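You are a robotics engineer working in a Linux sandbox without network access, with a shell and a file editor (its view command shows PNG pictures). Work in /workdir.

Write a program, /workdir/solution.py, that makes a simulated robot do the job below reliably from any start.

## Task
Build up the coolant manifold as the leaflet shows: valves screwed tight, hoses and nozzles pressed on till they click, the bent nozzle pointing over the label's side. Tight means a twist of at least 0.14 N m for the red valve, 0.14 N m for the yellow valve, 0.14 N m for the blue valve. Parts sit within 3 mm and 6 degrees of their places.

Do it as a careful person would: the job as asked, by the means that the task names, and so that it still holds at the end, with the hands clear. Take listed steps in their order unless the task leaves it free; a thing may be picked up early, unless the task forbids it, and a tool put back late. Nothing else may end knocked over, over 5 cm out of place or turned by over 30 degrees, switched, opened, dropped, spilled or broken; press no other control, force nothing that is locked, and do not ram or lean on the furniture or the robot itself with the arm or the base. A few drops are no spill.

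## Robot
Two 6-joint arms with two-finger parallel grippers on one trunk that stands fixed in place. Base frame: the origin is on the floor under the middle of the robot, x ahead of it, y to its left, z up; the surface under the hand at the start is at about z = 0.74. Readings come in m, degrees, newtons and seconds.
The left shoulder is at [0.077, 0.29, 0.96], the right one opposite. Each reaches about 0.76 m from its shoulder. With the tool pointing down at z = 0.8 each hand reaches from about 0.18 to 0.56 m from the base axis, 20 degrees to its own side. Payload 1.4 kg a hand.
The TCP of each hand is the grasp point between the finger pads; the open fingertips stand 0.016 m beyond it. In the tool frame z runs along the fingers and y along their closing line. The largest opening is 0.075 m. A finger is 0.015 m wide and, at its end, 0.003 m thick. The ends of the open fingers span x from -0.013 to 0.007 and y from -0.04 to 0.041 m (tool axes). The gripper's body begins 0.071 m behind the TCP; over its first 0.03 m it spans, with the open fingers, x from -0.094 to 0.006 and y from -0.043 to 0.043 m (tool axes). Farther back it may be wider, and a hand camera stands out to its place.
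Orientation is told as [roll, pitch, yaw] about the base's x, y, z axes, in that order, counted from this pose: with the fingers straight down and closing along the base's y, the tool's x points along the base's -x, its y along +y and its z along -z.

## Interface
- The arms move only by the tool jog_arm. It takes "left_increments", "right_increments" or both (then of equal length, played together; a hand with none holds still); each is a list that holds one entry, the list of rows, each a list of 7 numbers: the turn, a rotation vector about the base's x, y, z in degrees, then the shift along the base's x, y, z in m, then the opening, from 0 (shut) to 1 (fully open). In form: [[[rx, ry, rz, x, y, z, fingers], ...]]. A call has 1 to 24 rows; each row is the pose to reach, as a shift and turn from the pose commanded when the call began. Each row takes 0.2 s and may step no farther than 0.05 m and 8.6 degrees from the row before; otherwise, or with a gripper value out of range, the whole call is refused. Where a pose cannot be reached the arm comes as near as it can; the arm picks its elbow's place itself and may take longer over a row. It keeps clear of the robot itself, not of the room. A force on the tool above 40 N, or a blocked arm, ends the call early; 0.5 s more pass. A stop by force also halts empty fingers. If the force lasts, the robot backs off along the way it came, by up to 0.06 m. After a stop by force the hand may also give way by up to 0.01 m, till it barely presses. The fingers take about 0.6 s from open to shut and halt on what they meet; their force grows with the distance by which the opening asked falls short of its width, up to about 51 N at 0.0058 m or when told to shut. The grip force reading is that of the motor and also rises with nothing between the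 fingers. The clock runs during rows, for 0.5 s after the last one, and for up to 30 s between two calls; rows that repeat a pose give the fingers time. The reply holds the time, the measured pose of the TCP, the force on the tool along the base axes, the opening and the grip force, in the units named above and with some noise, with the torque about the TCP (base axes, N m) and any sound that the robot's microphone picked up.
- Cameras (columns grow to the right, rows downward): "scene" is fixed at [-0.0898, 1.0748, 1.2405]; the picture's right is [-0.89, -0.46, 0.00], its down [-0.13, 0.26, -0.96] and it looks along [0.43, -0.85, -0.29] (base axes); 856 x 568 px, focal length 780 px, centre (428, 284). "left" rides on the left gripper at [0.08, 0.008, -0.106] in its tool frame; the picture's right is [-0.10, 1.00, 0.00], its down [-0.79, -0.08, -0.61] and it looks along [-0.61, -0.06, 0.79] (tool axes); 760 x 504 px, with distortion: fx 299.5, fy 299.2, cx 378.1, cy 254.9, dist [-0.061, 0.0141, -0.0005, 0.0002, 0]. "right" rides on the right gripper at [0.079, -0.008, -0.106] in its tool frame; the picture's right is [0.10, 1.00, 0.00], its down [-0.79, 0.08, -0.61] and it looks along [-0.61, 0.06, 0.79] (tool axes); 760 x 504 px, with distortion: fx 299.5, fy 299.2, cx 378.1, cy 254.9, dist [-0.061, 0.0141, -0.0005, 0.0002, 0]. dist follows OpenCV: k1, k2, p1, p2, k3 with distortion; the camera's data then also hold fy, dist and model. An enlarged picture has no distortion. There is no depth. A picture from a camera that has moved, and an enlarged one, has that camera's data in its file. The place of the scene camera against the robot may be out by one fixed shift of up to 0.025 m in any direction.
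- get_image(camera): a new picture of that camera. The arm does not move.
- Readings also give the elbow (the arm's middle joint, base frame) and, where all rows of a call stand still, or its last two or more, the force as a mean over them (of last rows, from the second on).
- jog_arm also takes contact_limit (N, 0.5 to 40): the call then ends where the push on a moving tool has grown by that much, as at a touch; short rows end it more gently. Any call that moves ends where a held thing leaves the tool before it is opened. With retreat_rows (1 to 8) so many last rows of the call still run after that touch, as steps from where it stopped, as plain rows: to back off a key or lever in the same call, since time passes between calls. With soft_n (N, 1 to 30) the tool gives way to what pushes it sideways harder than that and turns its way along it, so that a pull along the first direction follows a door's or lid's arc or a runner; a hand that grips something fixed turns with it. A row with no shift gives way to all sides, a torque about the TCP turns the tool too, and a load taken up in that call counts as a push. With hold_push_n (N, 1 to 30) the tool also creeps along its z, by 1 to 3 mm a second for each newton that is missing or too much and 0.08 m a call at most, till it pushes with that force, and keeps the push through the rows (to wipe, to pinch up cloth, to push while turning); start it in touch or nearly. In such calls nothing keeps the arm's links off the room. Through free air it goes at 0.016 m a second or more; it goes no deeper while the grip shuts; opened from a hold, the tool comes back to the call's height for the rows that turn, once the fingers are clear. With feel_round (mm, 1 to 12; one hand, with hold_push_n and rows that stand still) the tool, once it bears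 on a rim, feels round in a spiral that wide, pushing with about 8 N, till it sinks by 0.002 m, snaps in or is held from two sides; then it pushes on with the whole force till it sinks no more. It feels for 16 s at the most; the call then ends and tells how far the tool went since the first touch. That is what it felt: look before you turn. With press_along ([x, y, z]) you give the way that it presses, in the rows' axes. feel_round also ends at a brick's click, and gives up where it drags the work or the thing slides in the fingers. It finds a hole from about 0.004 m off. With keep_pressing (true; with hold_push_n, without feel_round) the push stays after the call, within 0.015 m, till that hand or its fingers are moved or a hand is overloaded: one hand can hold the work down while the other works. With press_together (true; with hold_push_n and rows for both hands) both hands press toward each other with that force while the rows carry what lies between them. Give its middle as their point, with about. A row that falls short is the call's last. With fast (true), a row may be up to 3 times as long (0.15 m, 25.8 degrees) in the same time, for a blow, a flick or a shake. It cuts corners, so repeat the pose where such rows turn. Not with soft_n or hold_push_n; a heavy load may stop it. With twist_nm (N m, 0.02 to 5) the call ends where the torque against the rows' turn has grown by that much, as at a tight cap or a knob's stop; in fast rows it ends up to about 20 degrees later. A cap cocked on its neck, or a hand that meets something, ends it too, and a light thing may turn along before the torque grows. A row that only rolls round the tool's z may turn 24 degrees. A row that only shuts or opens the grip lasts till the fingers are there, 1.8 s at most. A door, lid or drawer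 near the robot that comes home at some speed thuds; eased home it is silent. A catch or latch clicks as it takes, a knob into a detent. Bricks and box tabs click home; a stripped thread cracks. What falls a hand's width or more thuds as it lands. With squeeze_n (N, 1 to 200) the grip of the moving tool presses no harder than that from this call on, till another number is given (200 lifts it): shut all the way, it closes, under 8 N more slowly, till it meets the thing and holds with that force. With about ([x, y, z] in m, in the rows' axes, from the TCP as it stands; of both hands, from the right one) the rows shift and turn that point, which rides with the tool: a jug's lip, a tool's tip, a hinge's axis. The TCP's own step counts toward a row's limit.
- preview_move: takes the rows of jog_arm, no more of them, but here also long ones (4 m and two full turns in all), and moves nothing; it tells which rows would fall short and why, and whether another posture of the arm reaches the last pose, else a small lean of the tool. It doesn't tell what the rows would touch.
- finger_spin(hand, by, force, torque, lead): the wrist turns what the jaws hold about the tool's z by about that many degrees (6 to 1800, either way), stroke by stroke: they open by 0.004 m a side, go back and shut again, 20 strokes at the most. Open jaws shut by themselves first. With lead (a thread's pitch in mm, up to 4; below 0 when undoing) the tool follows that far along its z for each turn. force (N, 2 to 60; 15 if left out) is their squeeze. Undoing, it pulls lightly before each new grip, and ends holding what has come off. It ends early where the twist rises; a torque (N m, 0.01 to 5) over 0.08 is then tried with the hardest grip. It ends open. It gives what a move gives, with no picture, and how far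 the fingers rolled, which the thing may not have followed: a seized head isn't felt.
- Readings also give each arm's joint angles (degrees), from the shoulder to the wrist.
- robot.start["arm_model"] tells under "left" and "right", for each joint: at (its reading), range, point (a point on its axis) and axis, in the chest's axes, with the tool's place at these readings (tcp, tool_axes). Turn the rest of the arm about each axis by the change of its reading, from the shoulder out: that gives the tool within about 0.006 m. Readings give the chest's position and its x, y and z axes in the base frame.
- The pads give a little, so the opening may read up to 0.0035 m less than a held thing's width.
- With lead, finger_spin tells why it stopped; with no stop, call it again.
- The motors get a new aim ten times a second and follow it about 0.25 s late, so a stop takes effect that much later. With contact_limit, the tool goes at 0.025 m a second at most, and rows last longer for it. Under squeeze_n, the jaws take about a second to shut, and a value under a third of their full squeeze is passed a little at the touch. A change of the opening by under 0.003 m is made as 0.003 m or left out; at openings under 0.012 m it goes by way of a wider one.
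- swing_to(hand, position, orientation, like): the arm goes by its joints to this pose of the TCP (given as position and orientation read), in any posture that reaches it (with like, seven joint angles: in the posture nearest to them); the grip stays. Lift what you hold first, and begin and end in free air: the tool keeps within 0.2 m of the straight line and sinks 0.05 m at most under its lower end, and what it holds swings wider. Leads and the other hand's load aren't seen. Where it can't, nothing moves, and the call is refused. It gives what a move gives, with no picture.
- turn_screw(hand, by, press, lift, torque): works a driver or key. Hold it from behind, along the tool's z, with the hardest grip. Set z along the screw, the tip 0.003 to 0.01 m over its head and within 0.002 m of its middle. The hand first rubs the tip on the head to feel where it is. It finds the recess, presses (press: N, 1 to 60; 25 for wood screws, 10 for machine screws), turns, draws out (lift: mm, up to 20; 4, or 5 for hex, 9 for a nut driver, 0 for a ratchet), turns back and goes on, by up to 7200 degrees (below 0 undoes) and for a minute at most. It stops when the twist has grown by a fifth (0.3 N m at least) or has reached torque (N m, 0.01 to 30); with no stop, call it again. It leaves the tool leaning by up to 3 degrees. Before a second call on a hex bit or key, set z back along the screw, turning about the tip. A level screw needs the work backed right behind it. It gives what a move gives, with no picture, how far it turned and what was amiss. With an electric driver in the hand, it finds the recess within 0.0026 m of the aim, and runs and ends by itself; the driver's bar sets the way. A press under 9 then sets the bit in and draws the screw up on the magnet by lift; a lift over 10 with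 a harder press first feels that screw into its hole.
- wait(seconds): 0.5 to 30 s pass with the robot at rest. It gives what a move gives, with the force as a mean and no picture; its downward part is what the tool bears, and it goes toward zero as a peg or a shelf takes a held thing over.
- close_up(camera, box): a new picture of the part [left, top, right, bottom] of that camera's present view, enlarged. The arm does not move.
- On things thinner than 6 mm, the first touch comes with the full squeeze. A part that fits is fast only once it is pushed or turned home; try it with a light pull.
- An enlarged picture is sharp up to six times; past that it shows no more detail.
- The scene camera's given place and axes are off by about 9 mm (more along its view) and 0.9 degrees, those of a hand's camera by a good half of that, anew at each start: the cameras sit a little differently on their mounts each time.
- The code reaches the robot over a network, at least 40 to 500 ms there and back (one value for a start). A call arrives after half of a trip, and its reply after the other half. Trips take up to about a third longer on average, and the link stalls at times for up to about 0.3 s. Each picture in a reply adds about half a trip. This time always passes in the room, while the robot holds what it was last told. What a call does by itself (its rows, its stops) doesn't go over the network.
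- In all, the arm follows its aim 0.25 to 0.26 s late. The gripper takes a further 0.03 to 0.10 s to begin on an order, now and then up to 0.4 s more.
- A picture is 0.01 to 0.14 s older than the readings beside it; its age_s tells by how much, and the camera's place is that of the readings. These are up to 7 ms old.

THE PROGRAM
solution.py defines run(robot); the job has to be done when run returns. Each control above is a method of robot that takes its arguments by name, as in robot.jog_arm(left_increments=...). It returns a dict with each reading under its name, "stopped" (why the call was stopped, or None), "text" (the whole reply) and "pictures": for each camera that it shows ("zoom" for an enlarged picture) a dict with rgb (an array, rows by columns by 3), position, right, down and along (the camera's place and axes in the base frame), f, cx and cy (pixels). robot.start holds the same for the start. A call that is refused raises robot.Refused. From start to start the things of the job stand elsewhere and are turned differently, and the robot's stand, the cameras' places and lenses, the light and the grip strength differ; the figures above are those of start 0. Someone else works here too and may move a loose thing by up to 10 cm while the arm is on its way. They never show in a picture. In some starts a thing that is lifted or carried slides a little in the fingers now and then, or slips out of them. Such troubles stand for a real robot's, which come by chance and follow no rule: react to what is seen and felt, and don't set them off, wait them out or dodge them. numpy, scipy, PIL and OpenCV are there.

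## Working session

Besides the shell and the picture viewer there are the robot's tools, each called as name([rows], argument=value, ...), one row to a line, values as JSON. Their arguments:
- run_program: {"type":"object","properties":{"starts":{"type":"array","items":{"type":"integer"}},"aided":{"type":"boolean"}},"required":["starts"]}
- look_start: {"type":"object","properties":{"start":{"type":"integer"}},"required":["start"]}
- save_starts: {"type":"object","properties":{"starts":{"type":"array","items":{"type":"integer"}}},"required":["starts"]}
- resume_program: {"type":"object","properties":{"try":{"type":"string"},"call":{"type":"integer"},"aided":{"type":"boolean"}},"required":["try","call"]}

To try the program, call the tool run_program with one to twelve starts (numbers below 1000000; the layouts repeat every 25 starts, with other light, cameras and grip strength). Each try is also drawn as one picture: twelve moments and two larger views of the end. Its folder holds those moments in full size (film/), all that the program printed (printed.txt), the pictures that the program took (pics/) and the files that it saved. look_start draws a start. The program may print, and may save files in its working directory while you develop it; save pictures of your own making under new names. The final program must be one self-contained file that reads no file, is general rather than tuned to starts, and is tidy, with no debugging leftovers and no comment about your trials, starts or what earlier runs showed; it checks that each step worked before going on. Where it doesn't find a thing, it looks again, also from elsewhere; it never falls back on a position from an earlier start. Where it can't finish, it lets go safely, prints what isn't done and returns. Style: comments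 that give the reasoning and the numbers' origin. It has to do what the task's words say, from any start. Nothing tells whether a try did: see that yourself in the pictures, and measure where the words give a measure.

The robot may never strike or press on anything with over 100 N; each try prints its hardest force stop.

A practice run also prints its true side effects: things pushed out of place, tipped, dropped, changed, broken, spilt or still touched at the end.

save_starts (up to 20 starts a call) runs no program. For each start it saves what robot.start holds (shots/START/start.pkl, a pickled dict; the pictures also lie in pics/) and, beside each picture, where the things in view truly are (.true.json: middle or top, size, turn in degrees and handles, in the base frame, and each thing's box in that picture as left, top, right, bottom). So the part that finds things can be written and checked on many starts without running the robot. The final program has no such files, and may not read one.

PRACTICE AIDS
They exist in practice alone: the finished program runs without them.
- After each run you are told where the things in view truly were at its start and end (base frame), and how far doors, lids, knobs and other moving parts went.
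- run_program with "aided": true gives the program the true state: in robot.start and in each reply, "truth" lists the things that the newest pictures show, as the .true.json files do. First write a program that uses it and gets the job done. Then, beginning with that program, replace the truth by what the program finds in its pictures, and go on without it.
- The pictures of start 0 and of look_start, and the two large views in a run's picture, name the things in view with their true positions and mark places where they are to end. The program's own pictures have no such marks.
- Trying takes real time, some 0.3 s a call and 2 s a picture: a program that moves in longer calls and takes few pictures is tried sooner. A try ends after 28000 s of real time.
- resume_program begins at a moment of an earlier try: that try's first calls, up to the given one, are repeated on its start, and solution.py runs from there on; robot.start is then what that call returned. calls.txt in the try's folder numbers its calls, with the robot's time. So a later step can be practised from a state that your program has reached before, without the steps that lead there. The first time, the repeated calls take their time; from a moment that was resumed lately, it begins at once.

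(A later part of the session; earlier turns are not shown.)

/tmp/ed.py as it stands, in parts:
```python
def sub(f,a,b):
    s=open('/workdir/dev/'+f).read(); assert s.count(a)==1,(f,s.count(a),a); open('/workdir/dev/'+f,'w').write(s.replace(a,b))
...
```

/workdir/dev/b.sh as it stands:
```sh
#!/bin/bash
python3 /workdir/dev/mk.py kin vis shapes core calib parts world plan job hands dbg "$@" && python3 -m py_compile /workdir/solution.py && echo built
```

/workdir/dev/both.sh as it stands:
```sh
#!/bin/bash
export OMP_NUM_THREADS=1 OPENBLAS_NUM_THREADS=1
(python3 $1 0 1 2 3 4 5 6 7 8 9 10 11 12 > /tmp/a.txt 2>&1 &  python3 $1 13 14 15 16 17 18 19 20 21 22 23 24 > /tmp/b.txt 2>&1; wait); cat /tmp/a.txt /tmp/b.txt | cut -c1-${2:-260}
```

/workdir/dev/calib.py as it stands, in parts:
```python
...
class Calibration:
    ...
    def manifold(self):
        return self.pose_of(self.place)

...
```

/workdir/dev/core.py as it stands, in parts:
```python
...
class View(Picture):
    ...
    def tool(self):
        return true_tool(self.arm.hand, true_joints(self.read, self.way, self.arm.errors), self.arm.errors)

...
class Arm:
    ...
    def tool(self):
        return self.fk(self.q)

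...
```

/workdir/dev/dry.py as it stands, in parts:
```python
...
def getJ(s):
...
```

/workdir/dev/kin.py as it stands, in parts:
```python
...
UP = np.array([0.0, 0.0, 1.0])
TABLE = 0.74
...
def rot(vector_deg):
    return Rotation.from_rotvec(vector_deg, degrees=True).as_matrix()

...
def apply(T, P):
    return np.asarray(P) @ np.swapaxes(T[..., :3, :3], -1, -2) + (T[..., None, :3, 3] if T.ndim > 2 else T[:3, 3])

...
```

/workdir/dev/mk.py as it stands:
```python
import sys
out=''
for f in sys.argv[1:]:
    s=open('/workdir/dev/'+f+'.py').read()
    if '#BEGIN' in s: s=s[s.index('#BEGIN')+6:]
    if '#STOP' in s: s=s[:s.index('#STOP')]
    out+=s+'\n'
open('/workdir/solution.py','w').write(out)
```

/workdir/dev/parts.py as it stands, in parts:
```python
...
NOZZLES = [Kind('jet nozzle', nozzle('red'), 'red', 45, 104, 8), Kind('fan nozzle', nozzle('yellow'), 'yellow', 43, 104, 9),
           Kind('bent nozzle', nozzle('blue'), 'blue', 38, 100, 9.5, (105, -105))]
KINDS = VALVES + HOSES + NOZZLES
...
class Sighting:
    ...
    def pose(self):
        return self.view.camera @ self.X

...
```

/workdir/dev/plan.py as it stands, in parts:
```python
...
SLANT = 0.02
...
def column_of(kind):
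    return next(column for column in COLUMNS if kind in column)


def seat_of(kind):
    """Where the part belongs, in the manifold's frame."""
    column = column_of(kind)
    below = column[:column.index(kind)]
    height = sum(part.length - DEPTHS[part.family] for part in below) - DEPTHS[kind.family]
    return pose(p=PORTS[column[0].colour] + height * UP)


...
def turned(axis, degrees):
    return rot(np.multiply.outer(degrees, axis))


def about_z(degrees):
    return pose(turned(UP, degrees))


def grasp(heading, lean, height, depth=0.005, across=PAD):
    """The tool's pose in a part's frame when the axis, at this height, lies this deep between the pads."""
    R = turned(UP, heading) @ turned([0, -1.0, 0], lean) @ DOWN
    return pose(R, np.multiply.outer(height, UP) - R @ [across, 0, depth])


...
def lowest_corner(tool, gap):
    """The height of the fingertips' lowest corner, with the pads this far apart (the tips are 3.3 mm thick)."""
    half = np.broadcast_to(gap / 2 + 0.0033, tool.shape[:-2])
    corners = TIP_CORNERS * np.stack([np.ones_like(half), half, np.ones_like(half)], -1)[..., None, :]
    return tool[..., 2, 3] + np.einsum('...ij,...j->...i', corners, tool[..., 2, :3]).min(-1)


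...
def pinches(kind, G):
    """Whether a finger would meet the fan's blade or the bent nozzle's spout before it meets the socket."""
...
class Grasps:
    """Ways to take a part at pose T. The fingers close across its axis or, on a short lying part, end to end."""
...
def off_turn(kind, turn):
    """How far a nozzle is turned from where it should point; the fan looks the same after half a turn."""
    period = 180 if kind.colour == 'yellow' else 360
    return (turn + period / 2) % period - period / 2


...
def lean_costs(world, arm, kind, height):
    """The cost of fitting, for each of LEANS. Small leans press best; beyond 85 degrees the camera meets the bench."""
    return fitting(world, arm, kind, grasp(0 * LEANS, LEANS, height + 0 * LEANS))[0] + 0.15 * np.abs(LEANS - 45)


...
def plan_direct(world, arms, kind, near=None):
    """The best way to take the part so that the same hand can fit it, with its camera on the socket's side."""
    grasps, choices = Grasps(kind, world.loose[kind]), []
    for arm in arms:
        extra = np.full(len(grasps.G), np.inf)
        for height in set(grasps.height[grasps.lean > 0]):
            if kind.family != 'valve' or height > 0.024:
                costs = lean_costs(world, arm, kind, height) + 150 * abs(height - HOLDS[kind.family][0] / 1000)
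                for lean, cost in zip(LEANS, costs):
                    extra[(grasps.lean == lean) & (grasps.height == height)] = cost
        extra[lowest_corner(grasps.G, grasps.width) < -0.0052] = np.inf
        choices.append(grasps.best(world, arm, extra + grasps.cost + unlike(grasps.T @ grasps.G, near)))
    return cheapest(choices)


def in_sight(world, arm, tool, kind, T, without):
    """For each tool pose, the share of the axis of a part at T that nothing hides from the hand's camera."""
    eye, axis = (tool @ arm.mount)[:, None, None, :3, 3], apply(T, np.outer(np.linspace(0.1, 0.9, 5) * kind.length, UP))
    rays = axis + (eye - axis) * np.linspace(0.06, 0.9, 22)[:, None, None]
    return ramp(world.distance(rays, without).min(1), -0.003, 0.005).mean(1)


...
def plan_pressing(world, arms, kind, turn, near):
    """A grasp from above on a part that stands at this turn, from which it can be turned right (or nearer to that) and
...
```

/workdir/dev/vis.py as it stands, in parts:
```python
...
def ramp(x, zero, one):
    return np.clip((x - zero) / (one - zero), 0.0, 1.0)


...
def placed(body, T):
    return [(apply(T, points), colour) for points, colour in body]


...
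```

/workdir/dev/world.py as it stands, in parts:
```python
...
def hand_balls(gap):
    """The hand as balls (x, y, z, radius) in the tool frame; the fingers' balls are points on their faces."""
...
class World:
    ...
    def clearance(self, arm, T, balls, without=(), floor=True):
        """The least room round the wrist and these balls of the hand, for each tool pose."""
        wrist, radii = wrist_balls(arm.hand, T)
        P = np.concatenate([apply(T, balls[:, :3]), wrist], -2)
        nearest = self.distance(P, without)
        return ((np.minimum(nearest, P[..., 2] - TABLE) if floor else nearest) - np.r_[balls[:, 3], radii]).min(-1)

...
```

```bash
cd /workdir/dev; diff old/plan_048.py plan.py | head -150; nproc
```

```text
6a7
> SLANT = 0.02
88c89,90
<     """A grasp G (the tool in the part's frame) by an arm; the fingers come in at gap and stop at width."""
---
>     """A grasp G (the tool in the part's frame) by an arm. The fingers come in at gap and stop at width; as they shut,
>     the part swings round by swing."""
90,91c92,93
<     def __init__(self, cost, arm, G, gap, width):
<         self.cost, self.arm, self.G, self.gap, self.width = cost, arm, G, gap, width
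---
>     def __init__(self, cost, arm, G, gap, width, swing):
>         self.cost, self.arm, self.G, self.gap, self.width, self.swing = cost, arm, G, gap, width, swing
101c103
<     def __init__(self, kind, T):
---
>     def __init__(self, kind, T, skews=(0,)):
104,105c106
<         foot = apply(T, kind.points)[:, 2].min()
<         self.floor = max(foot, 0.3 * TABLE + 0.7 * foot)
---
>         self.floor, lying = apply(T, kind.points)[:, 2].min(), abs(down[2]) < 0.7
108,109c109,110
<         if abs(down[2]) < 0.7:
<             tilt, flip, lean, height = grid(np.arange(-42, 43, 6), (0, 1), np.arange(45, 156, 5), heights)
---
>         if lying:
>             tilt, flip, lean, height, skew = grid(np.arange(-42, 43, 6), (0, 1), np.arange(45, 156, 5), heights, skews)
112c113
<             heading, lean, height = grid(np.arange(0, 360, 10), np.arange(-20, 71, 5), heights)
---
>             heading, lean, height, skew = grid(np.arange(0, 360, 10), np.arange(-20, 71, 5), heights, [0])
115,117c116,119
<         if abs(down[2]) < 0.7 and kind.length < 0.065:
<             roll, skew, slope, flip = grid(np.arange(-50, 51, 5), (-10, 0, 10), (-10, 0, 10), (-90, 90))
<             R = turned(UP, below + roll) @ rot([0, -90, 0]) @ DOWN @ turned(UP, flip + skew) @ turned([1.0, 0, 0], slope)
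---
>         fits = ~pinches(kind, G) & ((skew == 0) | (np.abs(height - kind.length / 2) < 0.016))
>         if lying and kind.length < 0.065:
>             roll, yaw, slope, flip = grid(np.arange(-50, 51, 5), (-10, 0, 10), (-10, 0, 10), (-90, 90))
>             R = turned(UP, below + roll) @ rot([0, -90, 0]) @ DOWN @ turned(UP, flip + yaw) @ turned([1.0, 0, 0], slope)
119c121,122
<             width, lean, height = (np.r_[old, np.full(len(R), new)] for old, new in ((width, kind.length), (lean, np.nan), (height, kind.length / 2)))
---
>             width, lean, height, skew, fits = (np.r_[old, np.full(len(R), new)] for old, new in (
>                 (width, kind.length), (lean, np.nan), (height, kind.length / 2), (skew, 0), (fits, True)))
126,130c129,138
<         keep = (overlap > 0.001) & (tool[:, 2, 2] < -0.3) & (np.isnan(lean) | ~pinches(kind, G))
<         self.G, self.lean, self.height, self.width = G[keep], lean[keep], height[keep], width[keep]
<         slant = np.degrees(np.arcsin(np.abs(tool[keep, 2, 1]))) * (abs(down[2]) < 0.7)
<         self.cost = 0.008 * slant ** 2 + 8 * ramp(overlap[keep], 0.007, 0.001) ** 2 + 8 * np.isnan(self.lean)
<         if abs(down[2]) > 0.7 and kind.family == 'nozzle':
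---
>         keep = fits & (overlap > 0.001) & (tool[:, 2, 2] < -0.3)
>         self.lean, self.height, self.width, skew = lean[keep], height[keep], width[keep], skew[keep]
>         middle = pose(p=np.outer(self.height, UP))
>         self.swing = middle @ pose(turned(down, skew)) @ inv(middle)
>         self.G = self.swing @ G[keep]
>         self.span = (self.width + 0.024 * np.abs(np.sin(np.radians(skew)))) / np.cos(np.radians(skew))
>         slant = np.degrees(np.arcsin(np.abs(tool[keep, 2, 1]))) * lying
>         self.cost = SLANT * slant ** 2 + 8 * ramp(overlap[keep], 0.007, 0.001) ** 2 + 8 * np.isnan(self.lean)
>         self.cost += (0.012 if kind.family == 'nozzle' else 0.005) * skew ** 2 + (skew != 0)
>         if not lying and kind.family == 'nozzle':
142,143c150,151
<             for width, (play, penalty) in itertools.product(set(self.width[batch]), ((0.014, 0.0), (0.008, 4.0))):
<                 pick, gap = batch[self.width[batch] == width], min(0.075, width + play)
---
>             for span, (play, penalty) in itertools.product(set(self.span[batch]), ((0.014, 0.0), (0.008, 4.0))):
>                 pick, gap = batch[self.span[batch] == span], min(0.075, span + play)
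151c159,160
<                     best = cheapest([best, Choice(total.min(), arm, self.G[pick[total.argmin()]], gap, width)])
---
>                     k = pick[total.argmin()]
>                     best = cheapest([best, Choice(total.min(), arm, self.G[k], gap, self.width[k], self.swing[k])])
191c200
<     grasps = Grasps(kind, world.loose[kind])
---
>     grasps = Grasps(kind, world.loose[kind], (-30, -15, 0, 15, 30))
210a220,237
> def in_sight(world, arm, tool, kind, T, without):
>     """For each tool pose, the share of the axis of a part at T that nothing hides from the hand's camera."""
>     eye, axis = (tool @ arm.mount)[:, None, None, :3, 3], apply(T, np.outer(np.linspace(0.1, 0.9, 5) * kind.length, UP))
>     rays = axis + (eye - axis) * np.linspace(0.06, 0.9, 22)[:, None, None]
>     return ramp(world.distance(rays, without).min(1), -0.003, 0.005).mean(1)
> 
> 
> def plan_outlook(world, arm, kind, over):
>     """Where to look at a part from: from over it, where the errors are those of the grasp, unless that view is blocked."""
>     T = world.loose[kind]
>     turn, lift = grid((0, -20, 20, -40, 40, -70, 70), (0, 0.04, 0.08))
>     middle = pose(p=apply(T, kind.middle))
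>     tool = shifted(middle @ about_z(turn) @ inv(middle) @ over, np.outer(lift, UP))
>     cost = 0.01 * np.abs(turn) + 8 * lift + 3 * ramp(in_sight(world, arm, tool, kind, T, [kind]), 0.7, 0)
>     cost[1:][(arm.ik(tool[1:])[1] < 2) | (world.clearance(arm, tool[1:], padded(hand_balls(0.075))) < 0.008)] = np.inf
>     return tool[cost.argmin()]
> 
> 
283a311
>             way += 15 * ramp(in_sight(world, arm, tool, kind, world.manifold @ seat_of(kind), column_of(kind)), 0.9, 0.3)
2
```

```bash
cd /workdir/dev; cat /tmp/ed.py; python3 - <<'E'
import sys; sys.path.insert(0,'/tmp')
from ed import *
sub('plan.py',"""        self.cost = SLANT * slant ** 2 + 8 * ramp(overlap[keep], 0.007, 0.001) ** 2 + 8 * np.isnan(self.lean)
""","""        self.shallow = 8 * ramp(overlap[keep], 0.007, 0.001) ** 2
        self.cost = SLANT * slant ** 2 + self.shallow + 8 * np.isnan(self.lean)
""")
sub('plan.py',"extra + grasps.cost + unlike","extra + grasps.shallow + unlike")
E
export OMP_NUM_THREADS=1; (timeout 400 python3 dry.py -v 5 > /tmp/d5.txt 2>&1 & timeout 400 python3 dry.py -v 13 > /tmp/d13.txt 2>&1; wait); cut -c1-200 /tmp/d5.txt | tail -42; tail -1 /tmp/d13.txt
```

```text
def sub(f,a,b):
    s=open('/workdir/dev/'+f).read(); assert s.count(a)==1,(f,s.count(a),a); open('/workdir/dev/'+f,'w').write(s.replace(a,b))
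def cut(f,a,b,new):
    s=open('/workdir/dev/'+f).read(); i=s.index(a); j=s.index(b,i) if b else len(s); open('/workdir/dev/'+f,'w').write(s[:i]+new+s[j:])
[555 1142] pick fan nozzle right cost 0.7 gap 0.036 slant 0 lean 105 skew 0 q [-13.  34. 118.  28.  -1.  77.]
[560 1151] lay fan nozzle [ 390.   -320.    751.95] heading 90 q [-13.  34. 118.  27.  -1.  77.]
[567 1162] next fan nozzle None 0.7
[569 1165] pick fan nozzle right cost 0.7 gap 0.036 slant 0 lean 90 skew 0 q [ -5.  32. 121.  26.  14.  84.]
[574 1174] lay fan nozzle [ 390.   -320.    751.95] heading 90 q [ -5.  32. 121.  26.  14.  84.]
[581 1185] next fan nozzle None 0.7
[583 1188] pick fan nozzle right cost 0.7 gap 0.036 slant 0 lean 120 skew 0 q [-20.  40. 113.  33. -15.  69.]
[588 1198] lay fan nozzle [ 390.   -320.    751.95] heading 90 q [-20.  41. 112.  34. -15.  69.]
[595 1209] next fan nozzle None 0.7
[597 1211] pick fan nozzle right cost 0.7 gap 0.036 slant 0 lean 100 skew 0 q [-11.  33. 119.  27.   4.  79.]
[602 1221] lay fan nozzle [ 390.   -320.    751.95] heading 90 q [-11.  33. 119.  27.   4.  79.]
[609 1232] next fan nozzle None 0.7
[611 1235] pick fan nozzle right cost 0.7 gap 0.036 slant 0 lean 135 skew 0 q [-25.  48. 106.  41. -28.  61.]
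[616 1245] lay fan nozzle [ 390.   -320.    751.95] heading 90 q [-25.  48. 105.  41. -28.  61.]
[623 1256] next fan nozzle None 0.7
[625 1259] pick fan nozzle right cost 0.7 gap 0.036 slant 0 lean 90 skew 0 q [ -5.  32. 121.  26.  14.  84.]
[630 1269] lay fan nozzle [ 390.   -320.    751.95] heading 90 q [ -5.  32. 121.  26.  14.  84.]
[637 1280] next fan nozzle None 0.7
[639 1282] pick fan nozzle right cost 0.7 gap 0.036 slant 0 lean 110 skew 0 q [-15.  36. 117.  29.  -6.  74.]
[644 1292] lay fan nozzle [ 390.   -320.    751.95] heading 90 q [-16.  37. 115.  31.  -6.  74.]
[651 1303] next fan nozzle None 0.7
[653 1306] pick fan nozzle right cost 0.7 gap 0.036 slant 0 lean 70 skew 0 q [  5.  34. 119.  30.  34.  96.]
[658 1315] lay fan nozzle [ 390.   -320.    751.95] heading 90 q [  5.  35. 119.  30.  34.  96.]
[665 1326] next fan nozzle None 0.7
[667 1329] pick fan nozzle right cost 0.7 gap 0.036 slant 0 lean 105 skew 0 q [-13.  34. 118.  28.  -1.  77.]
[672 1339] lay fan nozzle [ 390.   -320.    751.95] heading 90 q [-13.  35. 116.  30.  -1.  76.]
[679 1350] next fan nozzle None 0.7
[681 1353] pick fan nozzle right cost 0.7 gap 0.036 slant 0 lean 140 skew 0 q [-27.  52. 102.  44. -32.  58.]
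[686 1363] lay fan nozzle [ 390.   -320.    751.95] heading 90 q [-27.  51. 103.  44. -32.  58.]
[693 1374] next fan nozzle None 0.7
[695 1377] pick fan nozzle right cost 0.7 gap 0.036 slant 0 lean 80 skew 0 q [  0.  32. 121.  27.  24.  90.]
[700 1387] lay fan nozzle [ 390.   -320.    751.95] heading 90 q [ -0.  32. 120.  27.  24.  90.]
[707 1398] next fan nozzle None 0.7
[710 1406] pick fan nozzle right cost 0.7 gap 0.036 slant 0 lean 125 skew 0 q [ -10.   33.  118.   32.  -21. -100.]
[715 1415] lay fan nozzle [ 390.   -320.    751.95] heading 90 q [ -10.   35.  116.   35.  -21. -101.]
[722 1426] next fan nozzle None 0.7
[725 1434] pick fan nozzle right cost 0.7 gap 0.036 slant 0 lean 70 skew 0 q [  5.  34. 119.  30.  34.  96.]
[730 1443] lay fan nozzle [ 390.   -320.    751.95] heading 90 q [  5.  35. 119.  30.  34.  96.]
[737 1454] next fan nozzle None 0.7
[739 1457] pick fan nozzle right cost 0.7 gap 0.036 slant 0 lean 90 skew 0 q [ -5.  32. 121.  26.  14.  84.]
[744 1467] lay fan nozzle [ 390.   -320.    751.95] heading 90 q [ -5.  32. 121.  26.  14.  84.]
L5 the fan nozzle could not be fitted cpu 100 sim 1478 calls 751 lays 30 above 3 early ['jet nozzle'] risky [] trouble [] touch []
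L13 the fan nozzle could not be fitted cpu 120 sim 1458 calls 747 lays 30 above 3 early [] risky ['medium hose 13 s-18', 'fan nozzle 11 s17'] trouble [] touch ['medium hose/move_aside.pick -0', 'medium hose/move_aside.pick -1', 'medium hose/move_aside.pick 1']
```

```bash
cd /workdir/dev; cut -c1-200 /tmp/d5.txt | grep -n "fan" | head -8; cat > /tmp/t5.py <<'E'
import sys; sys.path.insert(0,'/workdir/dev'); sys.argv=['x']
import dry
from dry import *
J,D=getJ(5); dry.D=D
np.set_printoptions(precision=2,suppress=True,linewidth=200)
w=J.world
for k in KINDS[:7]:
    w.loose.pop(k); w.built[k]=seat_of(k)
k=NOZZLES[1]
print(w.manifold[:3,3], k.tilt, {kk.name:apply(T,kk.middle) for kk,T in w.loose.items()})
for a in J.arms:
    for h in (0.0085,0.0065): print(a.hand,h,lean_costs(w,a,k,h))
T=pose(turned(UP,90.)@rot([0,k.tilt,0]),[.39,-.32,TABLE+.011])@pose(p=-k.middle)
for roll in (0,15,30):
    g=Grasps(k,T@about_z(float(roll)))
    ok=g.lean>0
    print(roll,len(g.G),sorted(set(g.lean[ok])), sorted(set(g.lean[ok&(lowest_corner(g.G,g.width)>=-0.0052)])))
E
python3 /tmp/t5.py
```

```text
46:[402 871] next fan nozzle None 8.5
47:[404 876] pick fan nozzle right cost 8.5 gap 0.043206856587368773 slant -12 lean 149 skew 15 q [-12.  75.  46.  28. -43. -64.]
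48:[415 893] lay fan nozzle [ 390.   -320.    757.22] heading 75 q [ -26.   41.  114.   39.  -48. -106.]
49:[422 905] next fan nozzle None 0.7
50:[424 908] pick fan nozzle right cost 0.7 gap 0.036 slant 0 lean 115 skew 0 q [ -4.  30. 121.  26. -11. -79.]
51:[429 918] lay fan nozzle [ 390.   -320.    751.95] heading 90 q [ -4.  32. 120.  28. -11. -94.]
52:[436 929] next fan nozzle None 0.7
53:[439 936] pick fan nozzle right cost 0.7 gap 0.036 slant 0 lean 125 skew 0 q [-22.  42. 111.  35. -19.  66.]
[ 0.48 -0.08  0.74] 104 {'bent nozzle': array([ 0.6 , -0.1 ,  0.75]), 'fan nozzle': array([ 0.69, -0.32,  0.75])}
left 0.0085 [  inf   inf   inf 23.07  6.7   2.68  2.05  2.91  3.33  4.14  4.94  5.72  6.49  7.11  7.48]
left 0.0065 [  inf   inf   inf 17.34  7.03  2.67  2.05  2.91  3.33  4.14  4.94  5.72  6.49  7.11  7.54]
right 0.0085 [5.14 4.42 3.71 2.98 2.24 1.51 0.77 1.53 2.29 3.05 3.81 4.56 5.32 6.92 9.5 ]
right 0.0065 [5.14 4.42 3.71 2.98 2.24 1.51 0.77 1.53 2.29 3.05 3.81 4.56 5.32 7.01 9.64]
0 1188 [np.float64(85.0), np.float64(90.0), np.float64(95.0), np.float64(100.0), np.float64(105.0), np.float64(110.0), np.float64(115.0), np.float64(120.0), np.float64(125.0), np.float64(130.0), np.float64(135.0), np.float64(140.0), np.float64(145.0), np.float64(150.0), np.float64(155.0)] [np.float64(85.0), np.float64(90.0), np.float64(95.0), np.float64(100.0), np.float64(105.0), np.float64(110.0), np.float64(115.0), np.float64(120.0), np.float64(125.0), np.float64(130.0), np.float64(135.0), np.float64(140.0), np.float64(145.0), np.float64(150.0), np.float64(155.0)]
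15 1375 [np.float64(90.0), np.float64(95.0), np.float64(100.0), np.float64(105.0), np.float64(110.0), np.float64(115.0), np.float64(120.0), np.float64(125.0), np.float64(130.0), np.float64(135.0), np.float64(140.0), np.float64(145.0), np.float64(150.0), np.float64(155.0)] [np.float64(90.0), np.float64(95.0), np.float64(100.0), np.float64(105.0), np.float64(110.0), np.float64(115.0), np.float64(120.0), np.float64(125.0), np.float64(130.0), np.float64(135.0), np.float64(140.0), np.float64(145.0), np.float64(150.0), np.float64(155.0)]
30 1511 [np.float64(45.0), np.float64(50.0), np.float64(55.0), np.float64(60.0), np.float64(65.0), np.float64(70.0), np.float64(75.0), np.float64(80.0), np.float64(85.0), np.float64(90.0), np.float64(95.0), np.float64(100.0), np.float64(105.0), np.float64(110.0), np.float64(115.0), np.float64(120.0), np.float64(125.0), np.float64(130.0), np.float64(135.0), np.float64(140.0), np.float64(145.0), np.float64(150.0), np.float64(155.0)] [np.float64(45.0), np.float64(50.0), np.float64(55.0), np.float64(60.0), np.float64(65.0), np.float64(70.0), np.float64(75.0), np.float64(80.0), np.float64(85.0), np.float64(90.0), np.float64(95.0), np.float64(100.0), np.float64(105.0), np.float64(110.0), np.float64(115.0), np.float64(120.0), np.float64(125.0), np.float64(130.0), np.float64(135.0), np.float64(140.0), np.float64(145.0), np.float64(150.0), np.float64(155.0)]
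```

```bash
cd /workdir/dev; python3 - <<'E'
import sys; sys.path.insert(0,'/tmp')
from ed import *
sub('plan.py',"""        fits = ~pinches(kind, G) & ((skew == 0) | (np.abs(height - kind.length / 2) < 0.016))
""","")
sub('plan.py',"""            width, lean, height, skew, fits = (np.r_[old, np.full(len(R), new)] for old, new in (
                (width, kind.length), (lean, np.nan), (height, kind.length / 2), (skew, 0), (fits, True)))
""","""            width, lean, height, skew = (np.r_[old, np.full(len(R), new)] for old, new in (
                (width, kind.length), (lean, np.nan), (height, kind.length / 2), (skew, 0)))
""")
sub('plan.py',"""        keep = fits & (overlap > 0.001) & (tool[:, 2, 2] < -0.3)
""","""        keep = (overlap > 0.001) & (tool[:, 2, 2] < -0.3) & (np.isnan(lean) | ~pinches(kind, G))
        keep &= (skew == 0) | (np.abs(height - kind.length / 2) < 0.016)
""")
sub('plan.py',"way += 15 * ramp(in_sight(world, arm, tool, kind, world.manifold @ seat_of(kind), column_of(kind)), 0.9, 0.3)","way += 15 * ramp(in_sight(world, arm, tool, kind, world.manifold @ seat_of(kind), column_of(kind)), 0.6, 0.2)")
E
export OMP_NUM_THREADS=1; (timeout 400 python3 dry.py -v 5 > /tmp/d5.txt 2>&1 & timeout 400 python3 dry.py -v 13 > /tmp/d13.txt 2>&1; wait); cut -c1-200 /tmp/d5.txt | tail -22; tail -1 /tmp/d13.txt
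```

```text
[348 782] next medium hose 1.6 0.2
[350 786] pick medium hose right cost 1.6 gap 0.036 slant 0 lean 55 skew 0 q [ 30.  42. 127.  38.  24. -40.]
[356 796] put medium hose [0.08] [20.]
[368 813] above medium hose right 10.0 20.0 -85.0 130.0
[380 833] next jet nozzle 3.4 0.7
[382 838] pick jet nozzle right cost 3.4 gap 0.036 slant 0 lean 65 skew 0 q [-27.  49. 112.  39. -34.  57.]
[388 848] put jet nozzle [0.3] [30.]
[402 871] next fan nozzle None 8.5
[404 876] pick fan nozzle right cost 8.5 gap 0.043206856587368773 slant -12 lean 149 skew 15 q [-12.  75.  46.  28. -43. -64.]
[415 893] lay fan nozzle [ 390.   -320.    757.22] heading 75 q [ -26.   41.  114.   39.  -48. -106.]
[422 905] next fan nozzle 12.2 0.7
[424 909] pick fan nozzle right cost 12.2 gap 0.036 slant -12 lean 85 skew 0 q [ 12.  35. 124.  19.  22. -64.]
[435 925] put fan nozzle [3.47] [10.]
[447 945] above fan nozzle right 15.0 80.0 -55.0 110.0
[460 967] next bent nozzle None 6.8
[463 975] pick bent nozzle right cost 6.8 gap 0.036 slant 18 lean 95 skew 0 q [15. 67. 55. 39. -1. 74.]
[473 991] lay bent nozzle [ 300.  -160.   751.2] heading -75 q [ 38.  27. 130.  22.  -5. -68.]
[481 1008] next bent nozzle 12.1 0.5
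[484 1018] pick bent nozzle right cost 12.1 gap 0.036 slant 18 lean 75 skew 0 q [  9.  26. 154. -16. -26.  87.]
[495 1034] put bent nozzle [1.99] [270.]
[507 1053] above bent nozzle right 10.0 -75.0 -80.0 115.0
L5 ok cpu 43 sim 1089 calls 528 lays 8 above 5 early ['jet nozzle'] risky ['bent nozzle 7 s18', 'bent nozzle 12 s18'] trouble [] touch []
L13 ok cpu 63 sim 1067 calls 518 lays 8 above 5 early [] risky ['medium hose 13 s-18', 'fan nozzle 11 s17'] trouble [] touch ['medium hose/move_aside.pick -0', 'medium hose/move_aside.pick -1', 'medium hose/move_aside.pick 1']
```

```bash
cd /workdir/dev; timeout 570 ./both.sh dry.py 420 > /tmp/dry.txt; cat /tmp/a.txt /tmp/b.txt | cut -c1-420
```

```text
L0 ok cpu 34 sim 985 calls 471 lays 5 above 5 early [] risky ['medium hose 13 s18'] trouble [] touch ['bent nozzle/advance.press_from_above 2', 'bent nozzle/press_from_above.let_go 2']
L1 ok cpu 35 sim 994 calls 474 lays 5 above 6 early [] risky [] trouble [] touch ['bent nozzle/advance.press_from_above 1', 'bent nozzle/press_from_above.let_go -0', 'bent nozzle/press_from_above.let_go 1', 'red valve/stroke.sweep 1', 'red valve/stroke.sweep 2']
L2 ok cpu 30 sim 977 calls 461 lays 4 above 6 early [] risky [] trouble [] touch ['bent nozzle/advance.press_from_above -0', 'bent nozzle/advance.press_from_above 1', 'bent nozzle/press_from_above.let_go -0', 'bent nozzle/press_from_above.let_go 0', 'yellow valve/stroke.sweep 2']
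L3 ok cpu 34 sim 1010 calls 483 lays 5 above 6 early ['fan nozzle'] risky [] trouble [] touch ['bent nozzle/advance.press_from_above -1', 'bent nozzle/advance.press_from_above 1', 'bent nozzle/advance.press_from_above 2', 'bent nozzle/press_from_above.let_go -1', 'bent nozzle/press_from_above.let_go 2']
L4 ok cpu 35 sim 1008 calls 480 lays 5 above 6 early ['yellow valve'] risky [] trouble [] touch ['bent nozzle/advance.press_from_above -0', 'bent nozzle/advance.press_from_above 0', 'bent nozzle/advance.press_from_above 1', 'bent nozzle/press_from_above.let_go -0', 'bent nozzle/press_from_above.let_go 1', 'medium hose/move_aside.pick 0', 'red valve/stroke.sweep 1', 'red valve/stroke.sweep 2']
L5 ok cpu 50 sim 1089 calls 528 lays 8 above 5 early ['jet nozzle'] risky ['bent nozzle 7 s18', 'bent nozzle 12 s18'] trouble [] touch []
L6 ok cpu 43 sim 1024 calls 489 lays 6 above 5 early ['bent nozzle'] risky [] trouble [] touch ['bent nozzle/advance.press_from_above 0', 'bent nozzle/advance.press_from_above 1', 'bent nozzle/press_from_above.let_go -0', 'jet nozzle/move_aside.pick -1', 'jet nozzle/move_aside.pick 2']
L7 ok cpu 46 sim 983 calls 472 lays 5 above 6 early ['jet nozzle'] risky [] trouble [] touch ['bent nozzle/advance.press_from_above -0', 'bent nozzle/advance.press_from_above 0', 'bent nozzle/advance.press_from_above 1', 'bent nozzle/advance.press_from_above 2', 'bent nozzle/press_from_above.let_go -0', 'bent nozzle/press_from_above.let_go 1']
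L8 ok cpu 41 sim 964 calls 457 lays 4 above 6 early ['fan nozzle'] risky ['bent nozzle 16 s18'] trouble [] touch ['bent nozzle/advance.press_from_above -0', 'bent nozzle/advance.press_from_above 0', 'bent nozzle/advance.press_from_above 1', 'bent nozzle/advance.press_from_above 2', 'bent nozzle/press_from_above.let_go -0', 'bent nozzle/press_from_above.let_go 0', 'blue valve/advance.pick 1']
L9 ok cpu 32 sim 965 calls 456 lays 4 above 6 early [] risky ['jet nozzle 22 s29'] trouble [] touch ['bent nozzle/advance.press_from_above -0', 'bent nozzle/advance.press_from_above 1', 'bent nozzle/press_from_above.let_go -0', 'bent nozzle/press_from_above.let_go 1']
L10 ok cpu 50 sim 1072 calls 511 lays 7 above 6 early [] risky ['jet nozzle 19 s24'] trouble [] touch ['bent nozzle/advance.press_from_above 1', 'bent nozzle/advance.press_from_above 2', 'bent nozzle/pick.travel 1', 'bent nozzle/press_from_above.let_go -0', 'bent nozzle/press_from_above.let_go 2', 'jet nozzle/pick.travel 0']
L11 ok cpu 33 sim 980 calls 469 lays 5 above 5 early [] risky [] trouble [] touch []
L12 ok cpu 63 sim 1020 calls 479 lays 6 above 5 early ['medium hose'] risky [] trouble [] touch ['bent nozzle/pick.travel 1']
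L13 ok cpu 64 sim 1067 calls 518 lays 8 above 5 early [] risky ['medium hose 13 s-18', 'fan nozzle 11 s17'] trouble [] touch ['medium hose/move_aside.pick -0', 'medium hose/move_aside.pick -1', 'medium hose/move_aside.pick 1']
L14 ok cpu 40 sim 1011 calls 483 lays 6 above 5 early [] risky [] trouble [] touch ['fan nozzle/pick.travel -5', 'short hose/advance.pick -0', 'short hose/advance.pick -1', 'short hose/advance.pick 0', 'short hose/advance.pick 1']
L15 ok cpu 34 sim 1003 calls 480 lays 5 above 6 early [] risky [] trouble [] touch ['bent nozzle/advance.press_from_above -0', 'bent nozzle/advance.press_from_above 0', 'bent nozzle/advance.press_from_above 1', 'bent nozzle/advance.press_from_above 2', 'bent nozzle/press_from_above.let_go -0', 'bent nozzle/press_from_above.let_go 1']
L16 ok cpu 30 sim 964 calls 462 lays 4 above 6 early [] risky ['jet nozzle 17 s17'] trouble [] touch ['bent nozzle/advance.press_from_above -0', 'bent nozzle/advance.press_from_above 1', 'bent nozzle/press_from_above.let_go -0', 'bent nozzle/press_from_above.let_go 1', 'medium hose/move_aside.pick -2', 'medium hose/move_aside.pick -4', 'medium hose/move_aside.pick -6', 'medium hose/move_aside.pick -7']
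L17 ok cpu 41 sim 993 calls 475 lays 6 above 5 early [] risky [] trouble [] touch []
L18 ok cpu 38 sim 972 calls 467 lays 5 above 5 early [] risky ['blue valve 10 s-18'] trouble [] touch ['bent nozzle/advance.press_from_above 1', 'bent nozzle/press_from_above.let_go 1']
L19 the fan nozzle could not be fitted cpu 31 sim 818 calls 376 lays 5 above 3 early [] risky [] trouble ['no hand can get at the fan nozzle', 'search fan nozzle'] touch []
L20 ok cpu 36 sim 953 calls 456 lays 4 above 5 early [] risky ['short hose 14 s-18'] trouble [] touch ['bent nozzle/advance.press_from_above 1', 'bent nozzle/press_from_above.let_go 1']
L21 ok cpu 46 sim 1066 calls 509 lays 7 above 6 early [] risky [] trouble [] touch ['bent nozzle/advance.press_from_above 1', 'bent nozzle/advance.press_from_above 2', 'bent nozzle/press_from_above.let_go -0', 'bent nozzle/press_from_above.let_go 2']
L22 ok cpu 43 sim 1019 calls 480 lays 5 above 6 early ['medium hose'] risky [] trouble [] touch ['bent nozzle/advance.press_from_above -0', 'bent nozzle/advance.press_from_above 1', 'bent nozzle/press_from_above.let_go -0', 'bent nozzle/press_from_above.let_go 1', 'medium hose/move_aside.pick -1']
L23 ok cpu 27 sim 941 calls 455 lays 2 above 6 early [] risky ['red valve 10 s-18', 'yellow valve 18 s18'] trouble [] touch ['bent nozzle/advance.press_from_above -0', 'bent nozzle/advance.press_from_above 2', 'bent nozzle/press_from_above.let_go -0', 'bent nozzle/press_from_above.let_go 2', 'red valve/advance.pick -1', 'red valve/advance.pick -2', 'red valve/advance.pick 1', 'yellow valve/advance.pick -4']
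L24 ok cpu 28 sim 909 calls 441 lays 3 above 6 early [] risky ['red valve 14 s-18'] trouble [] touch ['bent nozzle/advance.press_from_above 0', 'bent nozzle/advance.press_from_above 1', 'bent nozzle/advance.press_from_above 2', 'bent nozzle/press_from_above.let_go 0', 'bent nozzle/press_from_above.let_go 1']
```

```bash
cd /workdir/dev; cat world.py; python3 dry.py -v 2 | tail -8 | cut -c1-200
```

```text
from parts import *
#BEGIN
def solid(x, y, z, radius=0.0):
    """A box (ranges in mm) whose sides are grown by radius; with no extent in x and y it is a cylinder."""
    low, high = np.array([x, y, z], float).T / 1000
    return pose(p=(low + high) / 2), (high - low) / 2, radius / 1000


def cylinder(z0, z1, radius, y=0.0):
    return solid((0, 0), (y, y), (z0, z1), radius)


def solids_of(kind, T):
    length = kind.length * 1000
    own = {'valve': [cylinder(9, 23, 13.9), cylinder(23, 49, 12.2), cylinder(0, 61, 7)],
           'hose': [cylinder(0, length - 16, 11), cylinder(0, length, 7)],
           'nozzle': [cylinder(0, 17, 11), cylinder(0, length, 6.5)]}[kind.family]
    if not kind.round:
        own.append(solid((0, 0), (-13, 13), (27, 43), 3) if kind.colour == 'yellow' else solid((-18, 0), (0, 0), (25, 34), 4))
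    return [(T @ frame, half, radius) for frame, half, radius in own]


MANIFOLD_SOLIDS = ([solid((-19.5, 19.5), (-105, 105), (-20, BLOCK_TOP)), solid((-23.5, 23.5), (-129, 129), (-20, 3)),
                    solid((-15, 15), (-123, 123), (-20, 6)), solid((-8, 8), (-113, -105), (-20, 22))]
                   + [cylinder(0, RING_TOP, RING_RADIUS, port[1] * 1000) for port in PORTS.values()])
STAND = solid((-300, 165), (-500, 500), (0, 900))


def distance_to(solids, P):
    nearest = np.full(P.shape[:-1], 1.0)
    for frame, half, radius in solids:
        d = np.abs((P - frame[:3, 3]) @ frame[:3, :3]) - half
        across = np.hypot(np.maximum(d[..., 0], 0), np.maximum(d[..., 1], 0)) + np.minimum(np.maximum(d[..., 0], d[..., 1]), 0) - radius
        nearest = np.minimum(nearest, np.hypot(np.maximum(across, 0), np.maximum(d[..., 2], 0)) + np.minimum(np.maximum(across, d[..., 2]), 0))
    return nearest


def hand_balls(gap):
    """The hand as balls (x, y, z, radius) in the tool frame; the fingers' balls are points on their faces."""
    balls = []
    for back in (0, 7, 15, 24, 35, 50, 70, 87):
        edge, thick = np.interp(back, [0, 35, 70], [-11, -42, -94]), 3.5 + 0.2 * back + 0.0015 * back ** 2
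        for x in np.linspace(6, edge, 3 + back // 15):
            balls += [(x, side * (gap * 500 + out), 16 - back, 0) for side in (-1, 1) for out in (0, thick)]
    balls += [(x, y, -86, 18) for x in (-80, -44, -8) for y in (-30, 0, 30)]
    balls += [(-44, 0, -125, 42), (-44, 0, -175, 42), (20, 0, -122, 13), (50, 0, -118, 13), (85, 0, -112, 21)]
    return np.array(balls) / 1000


def wrist_balls(hand, T):
    """The wrist as balls in the base frame, for tool poses T: its tilt motor stands 88 mm out from the hand's axis."""
    centre = T[..., :3, 3] + T[..., :3, :3] @ WRIST_IN_TOOL
    across = unit(np.cross(UP, centre - [0.06, 0.3 * SIDE[hand], 0]))
    out = unit(np.cross(T[..., :3, 2], across))
    back = np.cross(out, across)
    places = [centre + a * out + b * back for a, b in ((0.042, 0), (0.068, 0), (0.02, 0.07))]
    return np.stack(places, -2), np.array([0.042, 0.042, 0.054])


class Clutter:
    """A height map of all that stands on the bench and is neither the manifold nor a part."""
    CELL, CORNER, SHAPE = 0.0025, np.array([0.15, -0.7]), (320, 560)
    LEVELS = np.r_[0.016, 0.024, np.arange(0.035, 0.3, 0.03)]

    def __init__(self):
        self.grid = self.CORNER + self.CELL * np.stack(np.indices(self.SHAPE), -1)
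        self.votes = np.zeros(self.SHAPE + (4,), np.float32)
        self.distances = None

    def add(self, view, known, weight=1.0):
        """A cell is taken where the picture shows no bench both at its foot and 10 mm over it."""
        C = view.camera
        bench = np.maximum(view.map('bench'), known)
        level = np.median(view.smooth[::4, ::4, 1][view.map('bench')[::4, ::4] > 0.5].tolist() or [120])
        paper = view.map('wood') < 0.5
        paper = (paper & (view.smooth.min(2) > 1.15 * level)).astype(np.float32)
        free, usable = 0, 1
        for height in (0.001, 0.011):
            P = apply(inv(C), np.concatenate([self.grid, np.full(self.SHAPE + (1,), TABLE + height)], -1))
            uv = view.project(P)
            inside = view.inside(uv, 2) & (P[..., 2] > 0.55 * np.linalg.norm(P, axis=-1))
            free = np.maximum(free, inside * (sample(view.map('bench'), uv) > 0.5))
            usable = usable * inside * (sample(known, uv) == 0)
        usable = np.maximum(usable, free)
        steep = weight * usable * ((C[2, 3] - TABLE) / np.linalg.norm(P, axis=-1)) ** 4
        taken = 1 - free
        self.votes += np.stack([2 * free, taken, taken * sample(view.map('wood'), uv), taken * sample(paper, uv)], -1) * steep[..., None]
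        self.distances = None

    def forget(self, points):
        """Clear the cells under a part that was taken for clutter before it was found."""
        mask = np.zeros(self.SHAPE, np.uint8)
        draw(mask, ((points[:, :2] - self.CORNER) / self.CELL)[:, ::-1])
        self.votes[(grown(mask, 4) > 0) & (self.votes[..., 2] < 0.5 * self.votes[..., 1])] = 0
        self.distances = None

    def heights(self):
        free, taken, wood, paper = np.moveaxis(self.votes, -1, 0)
        solid_ = cv2.morphologyEx((taken > free).astype(np.uint8), cv2.MORPH_OPEN, np.ones((3, 3), np.uint8))
        share = lambda votes: cv2.blur(votes * solid_, (9, 9)) / (cv2.blur(taken * solid_, (9, 9)) + 1e-9)
        heights = np.where(share(wood) > 0.3, 0.016, 0.035) * solid_
        heights[cv2.distanceTransform(solid_, cv2.DIST_L2, 5) * self.CELL > 0.022] += 0.008
        sheet = cv2.morphologyEx((solid_ * share(paper) > 0.3).astype(np.uint8), cv2.MORPH_OPEN, np.ones((9, 9), np.uint8))
        sheet[self.grid[..., 0] < 0.5] = 0
        behind = np.maximum.accumulate(grown(sheet, 4) & grown(solid_, 0), 0)
        return np.maximum(heights, np.minimum(1.4 * self.CELL * behind.cumsum(0), 0.29))

    def distance(self, P):
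        if self.distances is None:
            heights = self.heights()
            self.distances = np.stack([cv2.distanceTransform((heights <= below).astype(np.uint8), cv2.DIST_L2, 5)
                                       for below in np.r_[0, self.LEVELS[:-1] + 1e-4]], -1) * self.CELL - self.CELL
        i, j = np.moveaxis(np.clip(np.round((P[..., :2] - self.CORNER) / self.CELL), 0, np.array(self.SHAPE) - 1).astype(int), -1, 0)
        across, over = np.minimum(self.distances[i, j], 1), (P[..., 2:] - TABLE - self.LEVELS).astype(np.float32)
        return np.where((across > 0) & (over > 0), np.hypot(across, over), np.maximum(across, over)).min(-1)


class World:
    def __init__(self, calibration):
        self.calibration, self.clutter = calibration, Clutter()
        self.loose, self.placed, self.built = {}, {}, {}

    @property
    def manifold(self):
        return self.calibration.manifold

    def supposing(self, loose=(), built=()):
        """The same world with some parts put elsewhere or fitted."""
        other = copy.copy(self)
        other.built = {**self.built, **dict(built)}
        other.loose = {kind: T for kind, T in {**self.loose, **dict(loose)}.items() if kind not in other.built}
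        return other

    def fixed_body(self):
        return MANIFOLD + [piece for kind, T in self.built.items() for piece in placed(kind.body, T)]

    def solids(self, without=()):
        M = self.manifold
        things = [(kind, M @ T) for kind, T in {**self.built, **self.placed}.items()] + list(self.loose.items())
        return ([STAND] + [(M @ frame, half, radius) for frame, half, radius in MANIFOLD_SOLIDS]
                + [piece for kind, T in things if kind not in without for piece in solids_of(kind, T)])

    def distance(self, P, without=()):
        """From points to the nearest thing on the bench, or 0.06 where nothing is nearer than that."""
        nearest = np.minimum(self.clutter.distance(P), 0.11)
        flat, out = P.reshape(-1, 3), nearest.reshape(-1)
        for piece in self.solids(without):
            reach = np.abs(piece[0][:3, :3]) @ (piece[1] + [piece[2], piece[2], 0]) + 0.08
            near = np.nonzero((np.abs(flat - piece[0][:3, 3]) < reach).all(1))[0]
            out[near] = np.minimum(out[near], distance_to([piece], flat[near]))
        return nearest

    def clearance(self, arm, T, balls, without=(), floor=True):
        """The least room round the wrist and these balls of the hand, for each tool pose."""
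        wrist, radii = wrist_balls(arm.hand, T)
        P = np.concatenate([apply(T, balls[:, :3]), wrist], -2)
        nearest = self.distance(P, without)
        return ((np.minimum(nearest, P[..., 2] - TABLE) if floor else nearest) - np.r_[balls[:, 3], radii]).min(-1)

    def route(self, arm, goal, balls, without=()):
        """Joint waypoints to the goal that keep 30 mm from everything, except as they leave and arrive."""
        start, lift = arm.q, np.array([0, -1.0, 0, 0, 0, 0])
        high = np.array([0, -10, 95, 20, 0, 0])
        routes = [[goal]] + [[(start + goal) / 2 + angle * lift, goal] for angle in (8, 16, 26)]
        routes += [[start + a * lift, goal + b * lift, goal] for a, b in ((8, 8), (4, 18), (18, 4), (18, 18), (30, 30), (45, 45))]
        for keep in ([1, 0, 0, 0, 1, 1], [1, 0, 0, 1, 1, 1], [1, 0.5, 0.5, 0.5, 1, 1]):
            routes.append([high + keep * (start - high), high + keep * (goal - high), goal])
        best = None
        for route in routes:
            T = arm.fk(subdivide(arm.hand, [start] + route, 0.015, 6))
            room = self.clearance(arm, T, balls, without)
            gone = np.r_[0, np.cumsum(np.linalg.norm(np.diff(T[:, :3, 3], axis=0), axis=1))]
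            needed = np.minimum(0.03, np.minimum(0.7 * room[0] + 0.15 * gone, 0.7 * room[-1] + 0.15 * (gone[-1] - gone)))
            spare = (room - needed)[1:-1].min(initial=1.0)
            if best is None or spare > best[0]:
                best = spare, route
            if spare >= 0:
                break
        return best[1]
[390 837] pick bent nozzle left cost 0.5 gap 0.036 slant 0 lean 100 skew 0 q [-17.  54.  78.  48.   0. -43.]
[395 846] lay bent nozzle [390.   240.   750.64] heading 75 q [-19.  34. 117.  29.  -1.  86.]
[402 860] next bent nozzle 8.1 0.5
[405 868] pick bent nozzle left cost 8.1 gap 0.036 slant 6 lean 85 skew 0 q [  1.  43. 104.  43.  13. -73.]
[411 878] put bent nozzle [3.42] [220.]
[424 901] above bent nozzle right 60.0 10.0 -40.0 100.0
[437 928] above bent nozzle right 50.0 -40.0 -45.0 100.0
L2 ok cpu 28 sim 977 calls 461 lays 4 above 6 early [] risky [] trouble [] touch ['bent nozzle/advance.press_from_above -0', 'bent nozzle/advance.press_from_above 1', 'bent nozzle/press_from_above.let
```

```bash
cd /workdir/dev; cat > /tmp/t6.py <<'E'
import sys; sys.path.insert(0,'/workdir/dev'); sys.argv=['x']
import dry
from dry import *
np.set_printoptions(precision=3,suppress=True,linewidth=200)
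for L in (2,7):
    J,D=getJ(L); dry.D=D
    w=J.world
    for k in KINDS[:8]:
        w.loose.pop(k); w.built[k]=seat_of(k)
    k=NOZZLES[2]; w.loose.pop(k); w.placed[k]=seat_of(k)
    print(w.manifold[:3,3])
    for turn in (220,270,140,90,180):
      for ins in (plan.in_sight,lambda *a:1.0):
        keep=plan.in_sight; plan.in_sight=ins
        p=plan_pressing(w,J.arms,k,turn,J.arms[0]); plan.in_sight=keep
        arm,lean,start,low,high=p
        hs=np.arange(low,high+1,5.); tool=w.manifold@seat_of(k)@grasp(hs,lean+0*hs,0.01+0*hs)
        end=np.clip(start-off_turn(k,turn),low,high)
        t2=w.manifold@seat_of(k)@grasp(np.array([start,end]),np.full(2,lean),np.full(2,0.01),0.007)
        print(turn,arm.hand,p[1:],end,'clear',1000*w.clearance(arm,t2,hand_balls(0.022),column_of(k)),1000*w.clearance(arm,t2,hand_balls(0.04),column_of(k)),'sight',keep(w,arm,t2,k,w.manifold@seat_of(k),column_of(k)))
E
python3 /tmp/t6.py; grep -h "above bent" /workdir/runs/048*/out.txt; grep -h "put bent" /workdir/runs/048*/out.txt
```

```text
[0.525 0.023 0.74 ]
220 right (np.float64(60.0), np.float64(10.0), np.float64(-40.0), np.float64(100.0)) 100.0 clear [40.788 46.264] [31.941 47.122] sight [1. 1.]
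220 right (np.float64(60.0), np.float64(10.0), np.float64(-40.0), np.float64(100.0)) 100.0 clear [40.788 46.264] [31.941 47.122] sight [1. 1.]
270 right (np.float64(60.0), np.float64(60.0), np.float64(-40.0), np.float64(100.0)) 100.0 clear [42.031 46.264] [39.565 47.122] sight [1. 1.]
270 right (np.float64(60.0), np.float64(60.0), np.float64(-40.0), np.float64(100.0)) 100.0 clear [42.031 46.264] [39.565 47.122] sight [1. 1.]
140 left (np.float64(55.0), np.float64(-10.0), np.float64(-70.0), np.float64(20.0)) -70.0 clear [35.738 13.099] [27.044 10.622] sight [1. 1.]
140 left (np.float64(55.0), np.float64(-10.0), np.float64(-70.0), np.float64(20.0)) -70.0 clear [35.738 13.099] [27.044 10.622] sight [1. 1.]
90 right (np.float64(30.0), np.float64(80.0), np.float64(-35.0), np.float64(90.0)) -10.0 clear [41.599 35.424] [42.543 26.663] sight [1. 1.]
90 right (np.float64(30.0), np.float64(80.0), np.float64(-35.0), np.float64(90.0)) -10.0 clear [41.599 35.424] [42.543 26.663] sight [1. 1.]
180 right (np.float64(60.0), np.float64(-30.0), np.float64(-40.0), np.float64(100.0)) 100.0 clear [23.859 46.264] [15.685 47.122] sight [1. 1.]
180 right (np.float64(60.0), np.float64(-30.0), np.float64(-40.0), np.float64(100.0)) 100.0 clear [23.859 46.264] [15.685 47.122] sight [1. 1.]
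[ 0.475 -0.029  0.74 ]
220 right (np.float64(45.0), np.float64(20.0), np.float64(-55.0), np.float64(100.0)) 100.0 clear [38.807 46.069] [30.186 46.93 ] sight [1. 1.]
220 right (np.float64(45.0), np.float64(20.0), np.float64(-55.0), np.float64(100.0)) 100.0 clear [38.807 46.069] [30.186 46.93 ] sight [1. 1.]
270 right (np.float64(45.0), np.float64(70.0), np.float64(-55.0), np.float64(100.0)) 100.0 clear [43.757 46.069] [43.29 46.93] sight [1. 1.]
270 right (np.float64(45.0), np.float64(70.0), np.float64(-55.0), np.float64(100.0)) 100.0 clear [43.757 46.069] [43.29 46.93] sight [1. 1.]
140 left (np.float64(35.0), np.float64(-25.0), np.float64(-75.0), np.float64(-5.0)) -75.0 clear [27.788 11.588] [20.078 11.588] sight [1. 1.]
140 left (np.float64(35.0), np.float64(-25.0), np.float64(-75.0), np.float64(-5.0)) -75.0 clear [27.788 11.588] [20.078 11.588] sight [1. 1.]
90 right (np.float64(20.0), np.float64(80.0), np.float64(-50.0), np.float64(100.0)) -10.0 clear [36.396 35.558] [37.461 26.821] sight [1. 1.]
90 right (np.float64(20.0), np.float64(80.0), np.float64(-50.0), np.float64(100.0)) -10.0 clear [36.396 35.558] [37.461 26.821] sight [1. 1.]
180 right (np.float64(45.0), np.float64(-20.0), np.float64(-55.0), np.float64(100.0)) 100.0 clear [30.7   46.069] [23.03 46.93] sight [1. 1.]
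180 right (np.float64(45.0), np.float64(-20.0), np.float64(-55.0), np.float64(100.0)) 100.0 clear [30.7   46.069] [23.03 46.93] sight [1. 1.]
[592 1191s] above bent nozzle right 55.0 60.0 -60.0 95.0
[605 1210s] above bent nozzle right 30.0 -60.0 -60.0 95.0
[715 1205s] above bent nozzle right 60.0 10.0 -40.0 100.0
[730 1231s] above bent nozzle right 40.0 -35.0 -40.0 100.0
[612 1152s] above bent nozzle right 50.0 65.0 -55.0 100.0
[627 1173s] above bent nozzle right 50.0 60.0 -55.0 100.0
[641 1192s] above bent nozzle right 15.0 -10.0 -50.0 100.0
[619 1091s] above bent nozzle right 5.0 -80.0 -100.0 120.0
[558 1051s] above bent nozzle left 25.0 -80.0 -80.0 25.0
[573 1159s] put bent nozzle [2.13] [270.]
[697 1179s] put bent nozzle [3.6] [220.]
[593 1125s] put bent nozzle [1.9] [270.]
[602 1068s] put bent nozzle [2.28] [260.]
[541 1025s] put bent nozzle [1.93] [280.]
```

```bash
cd /workdir/dev; ./b.sh y2
```

```text
built
```

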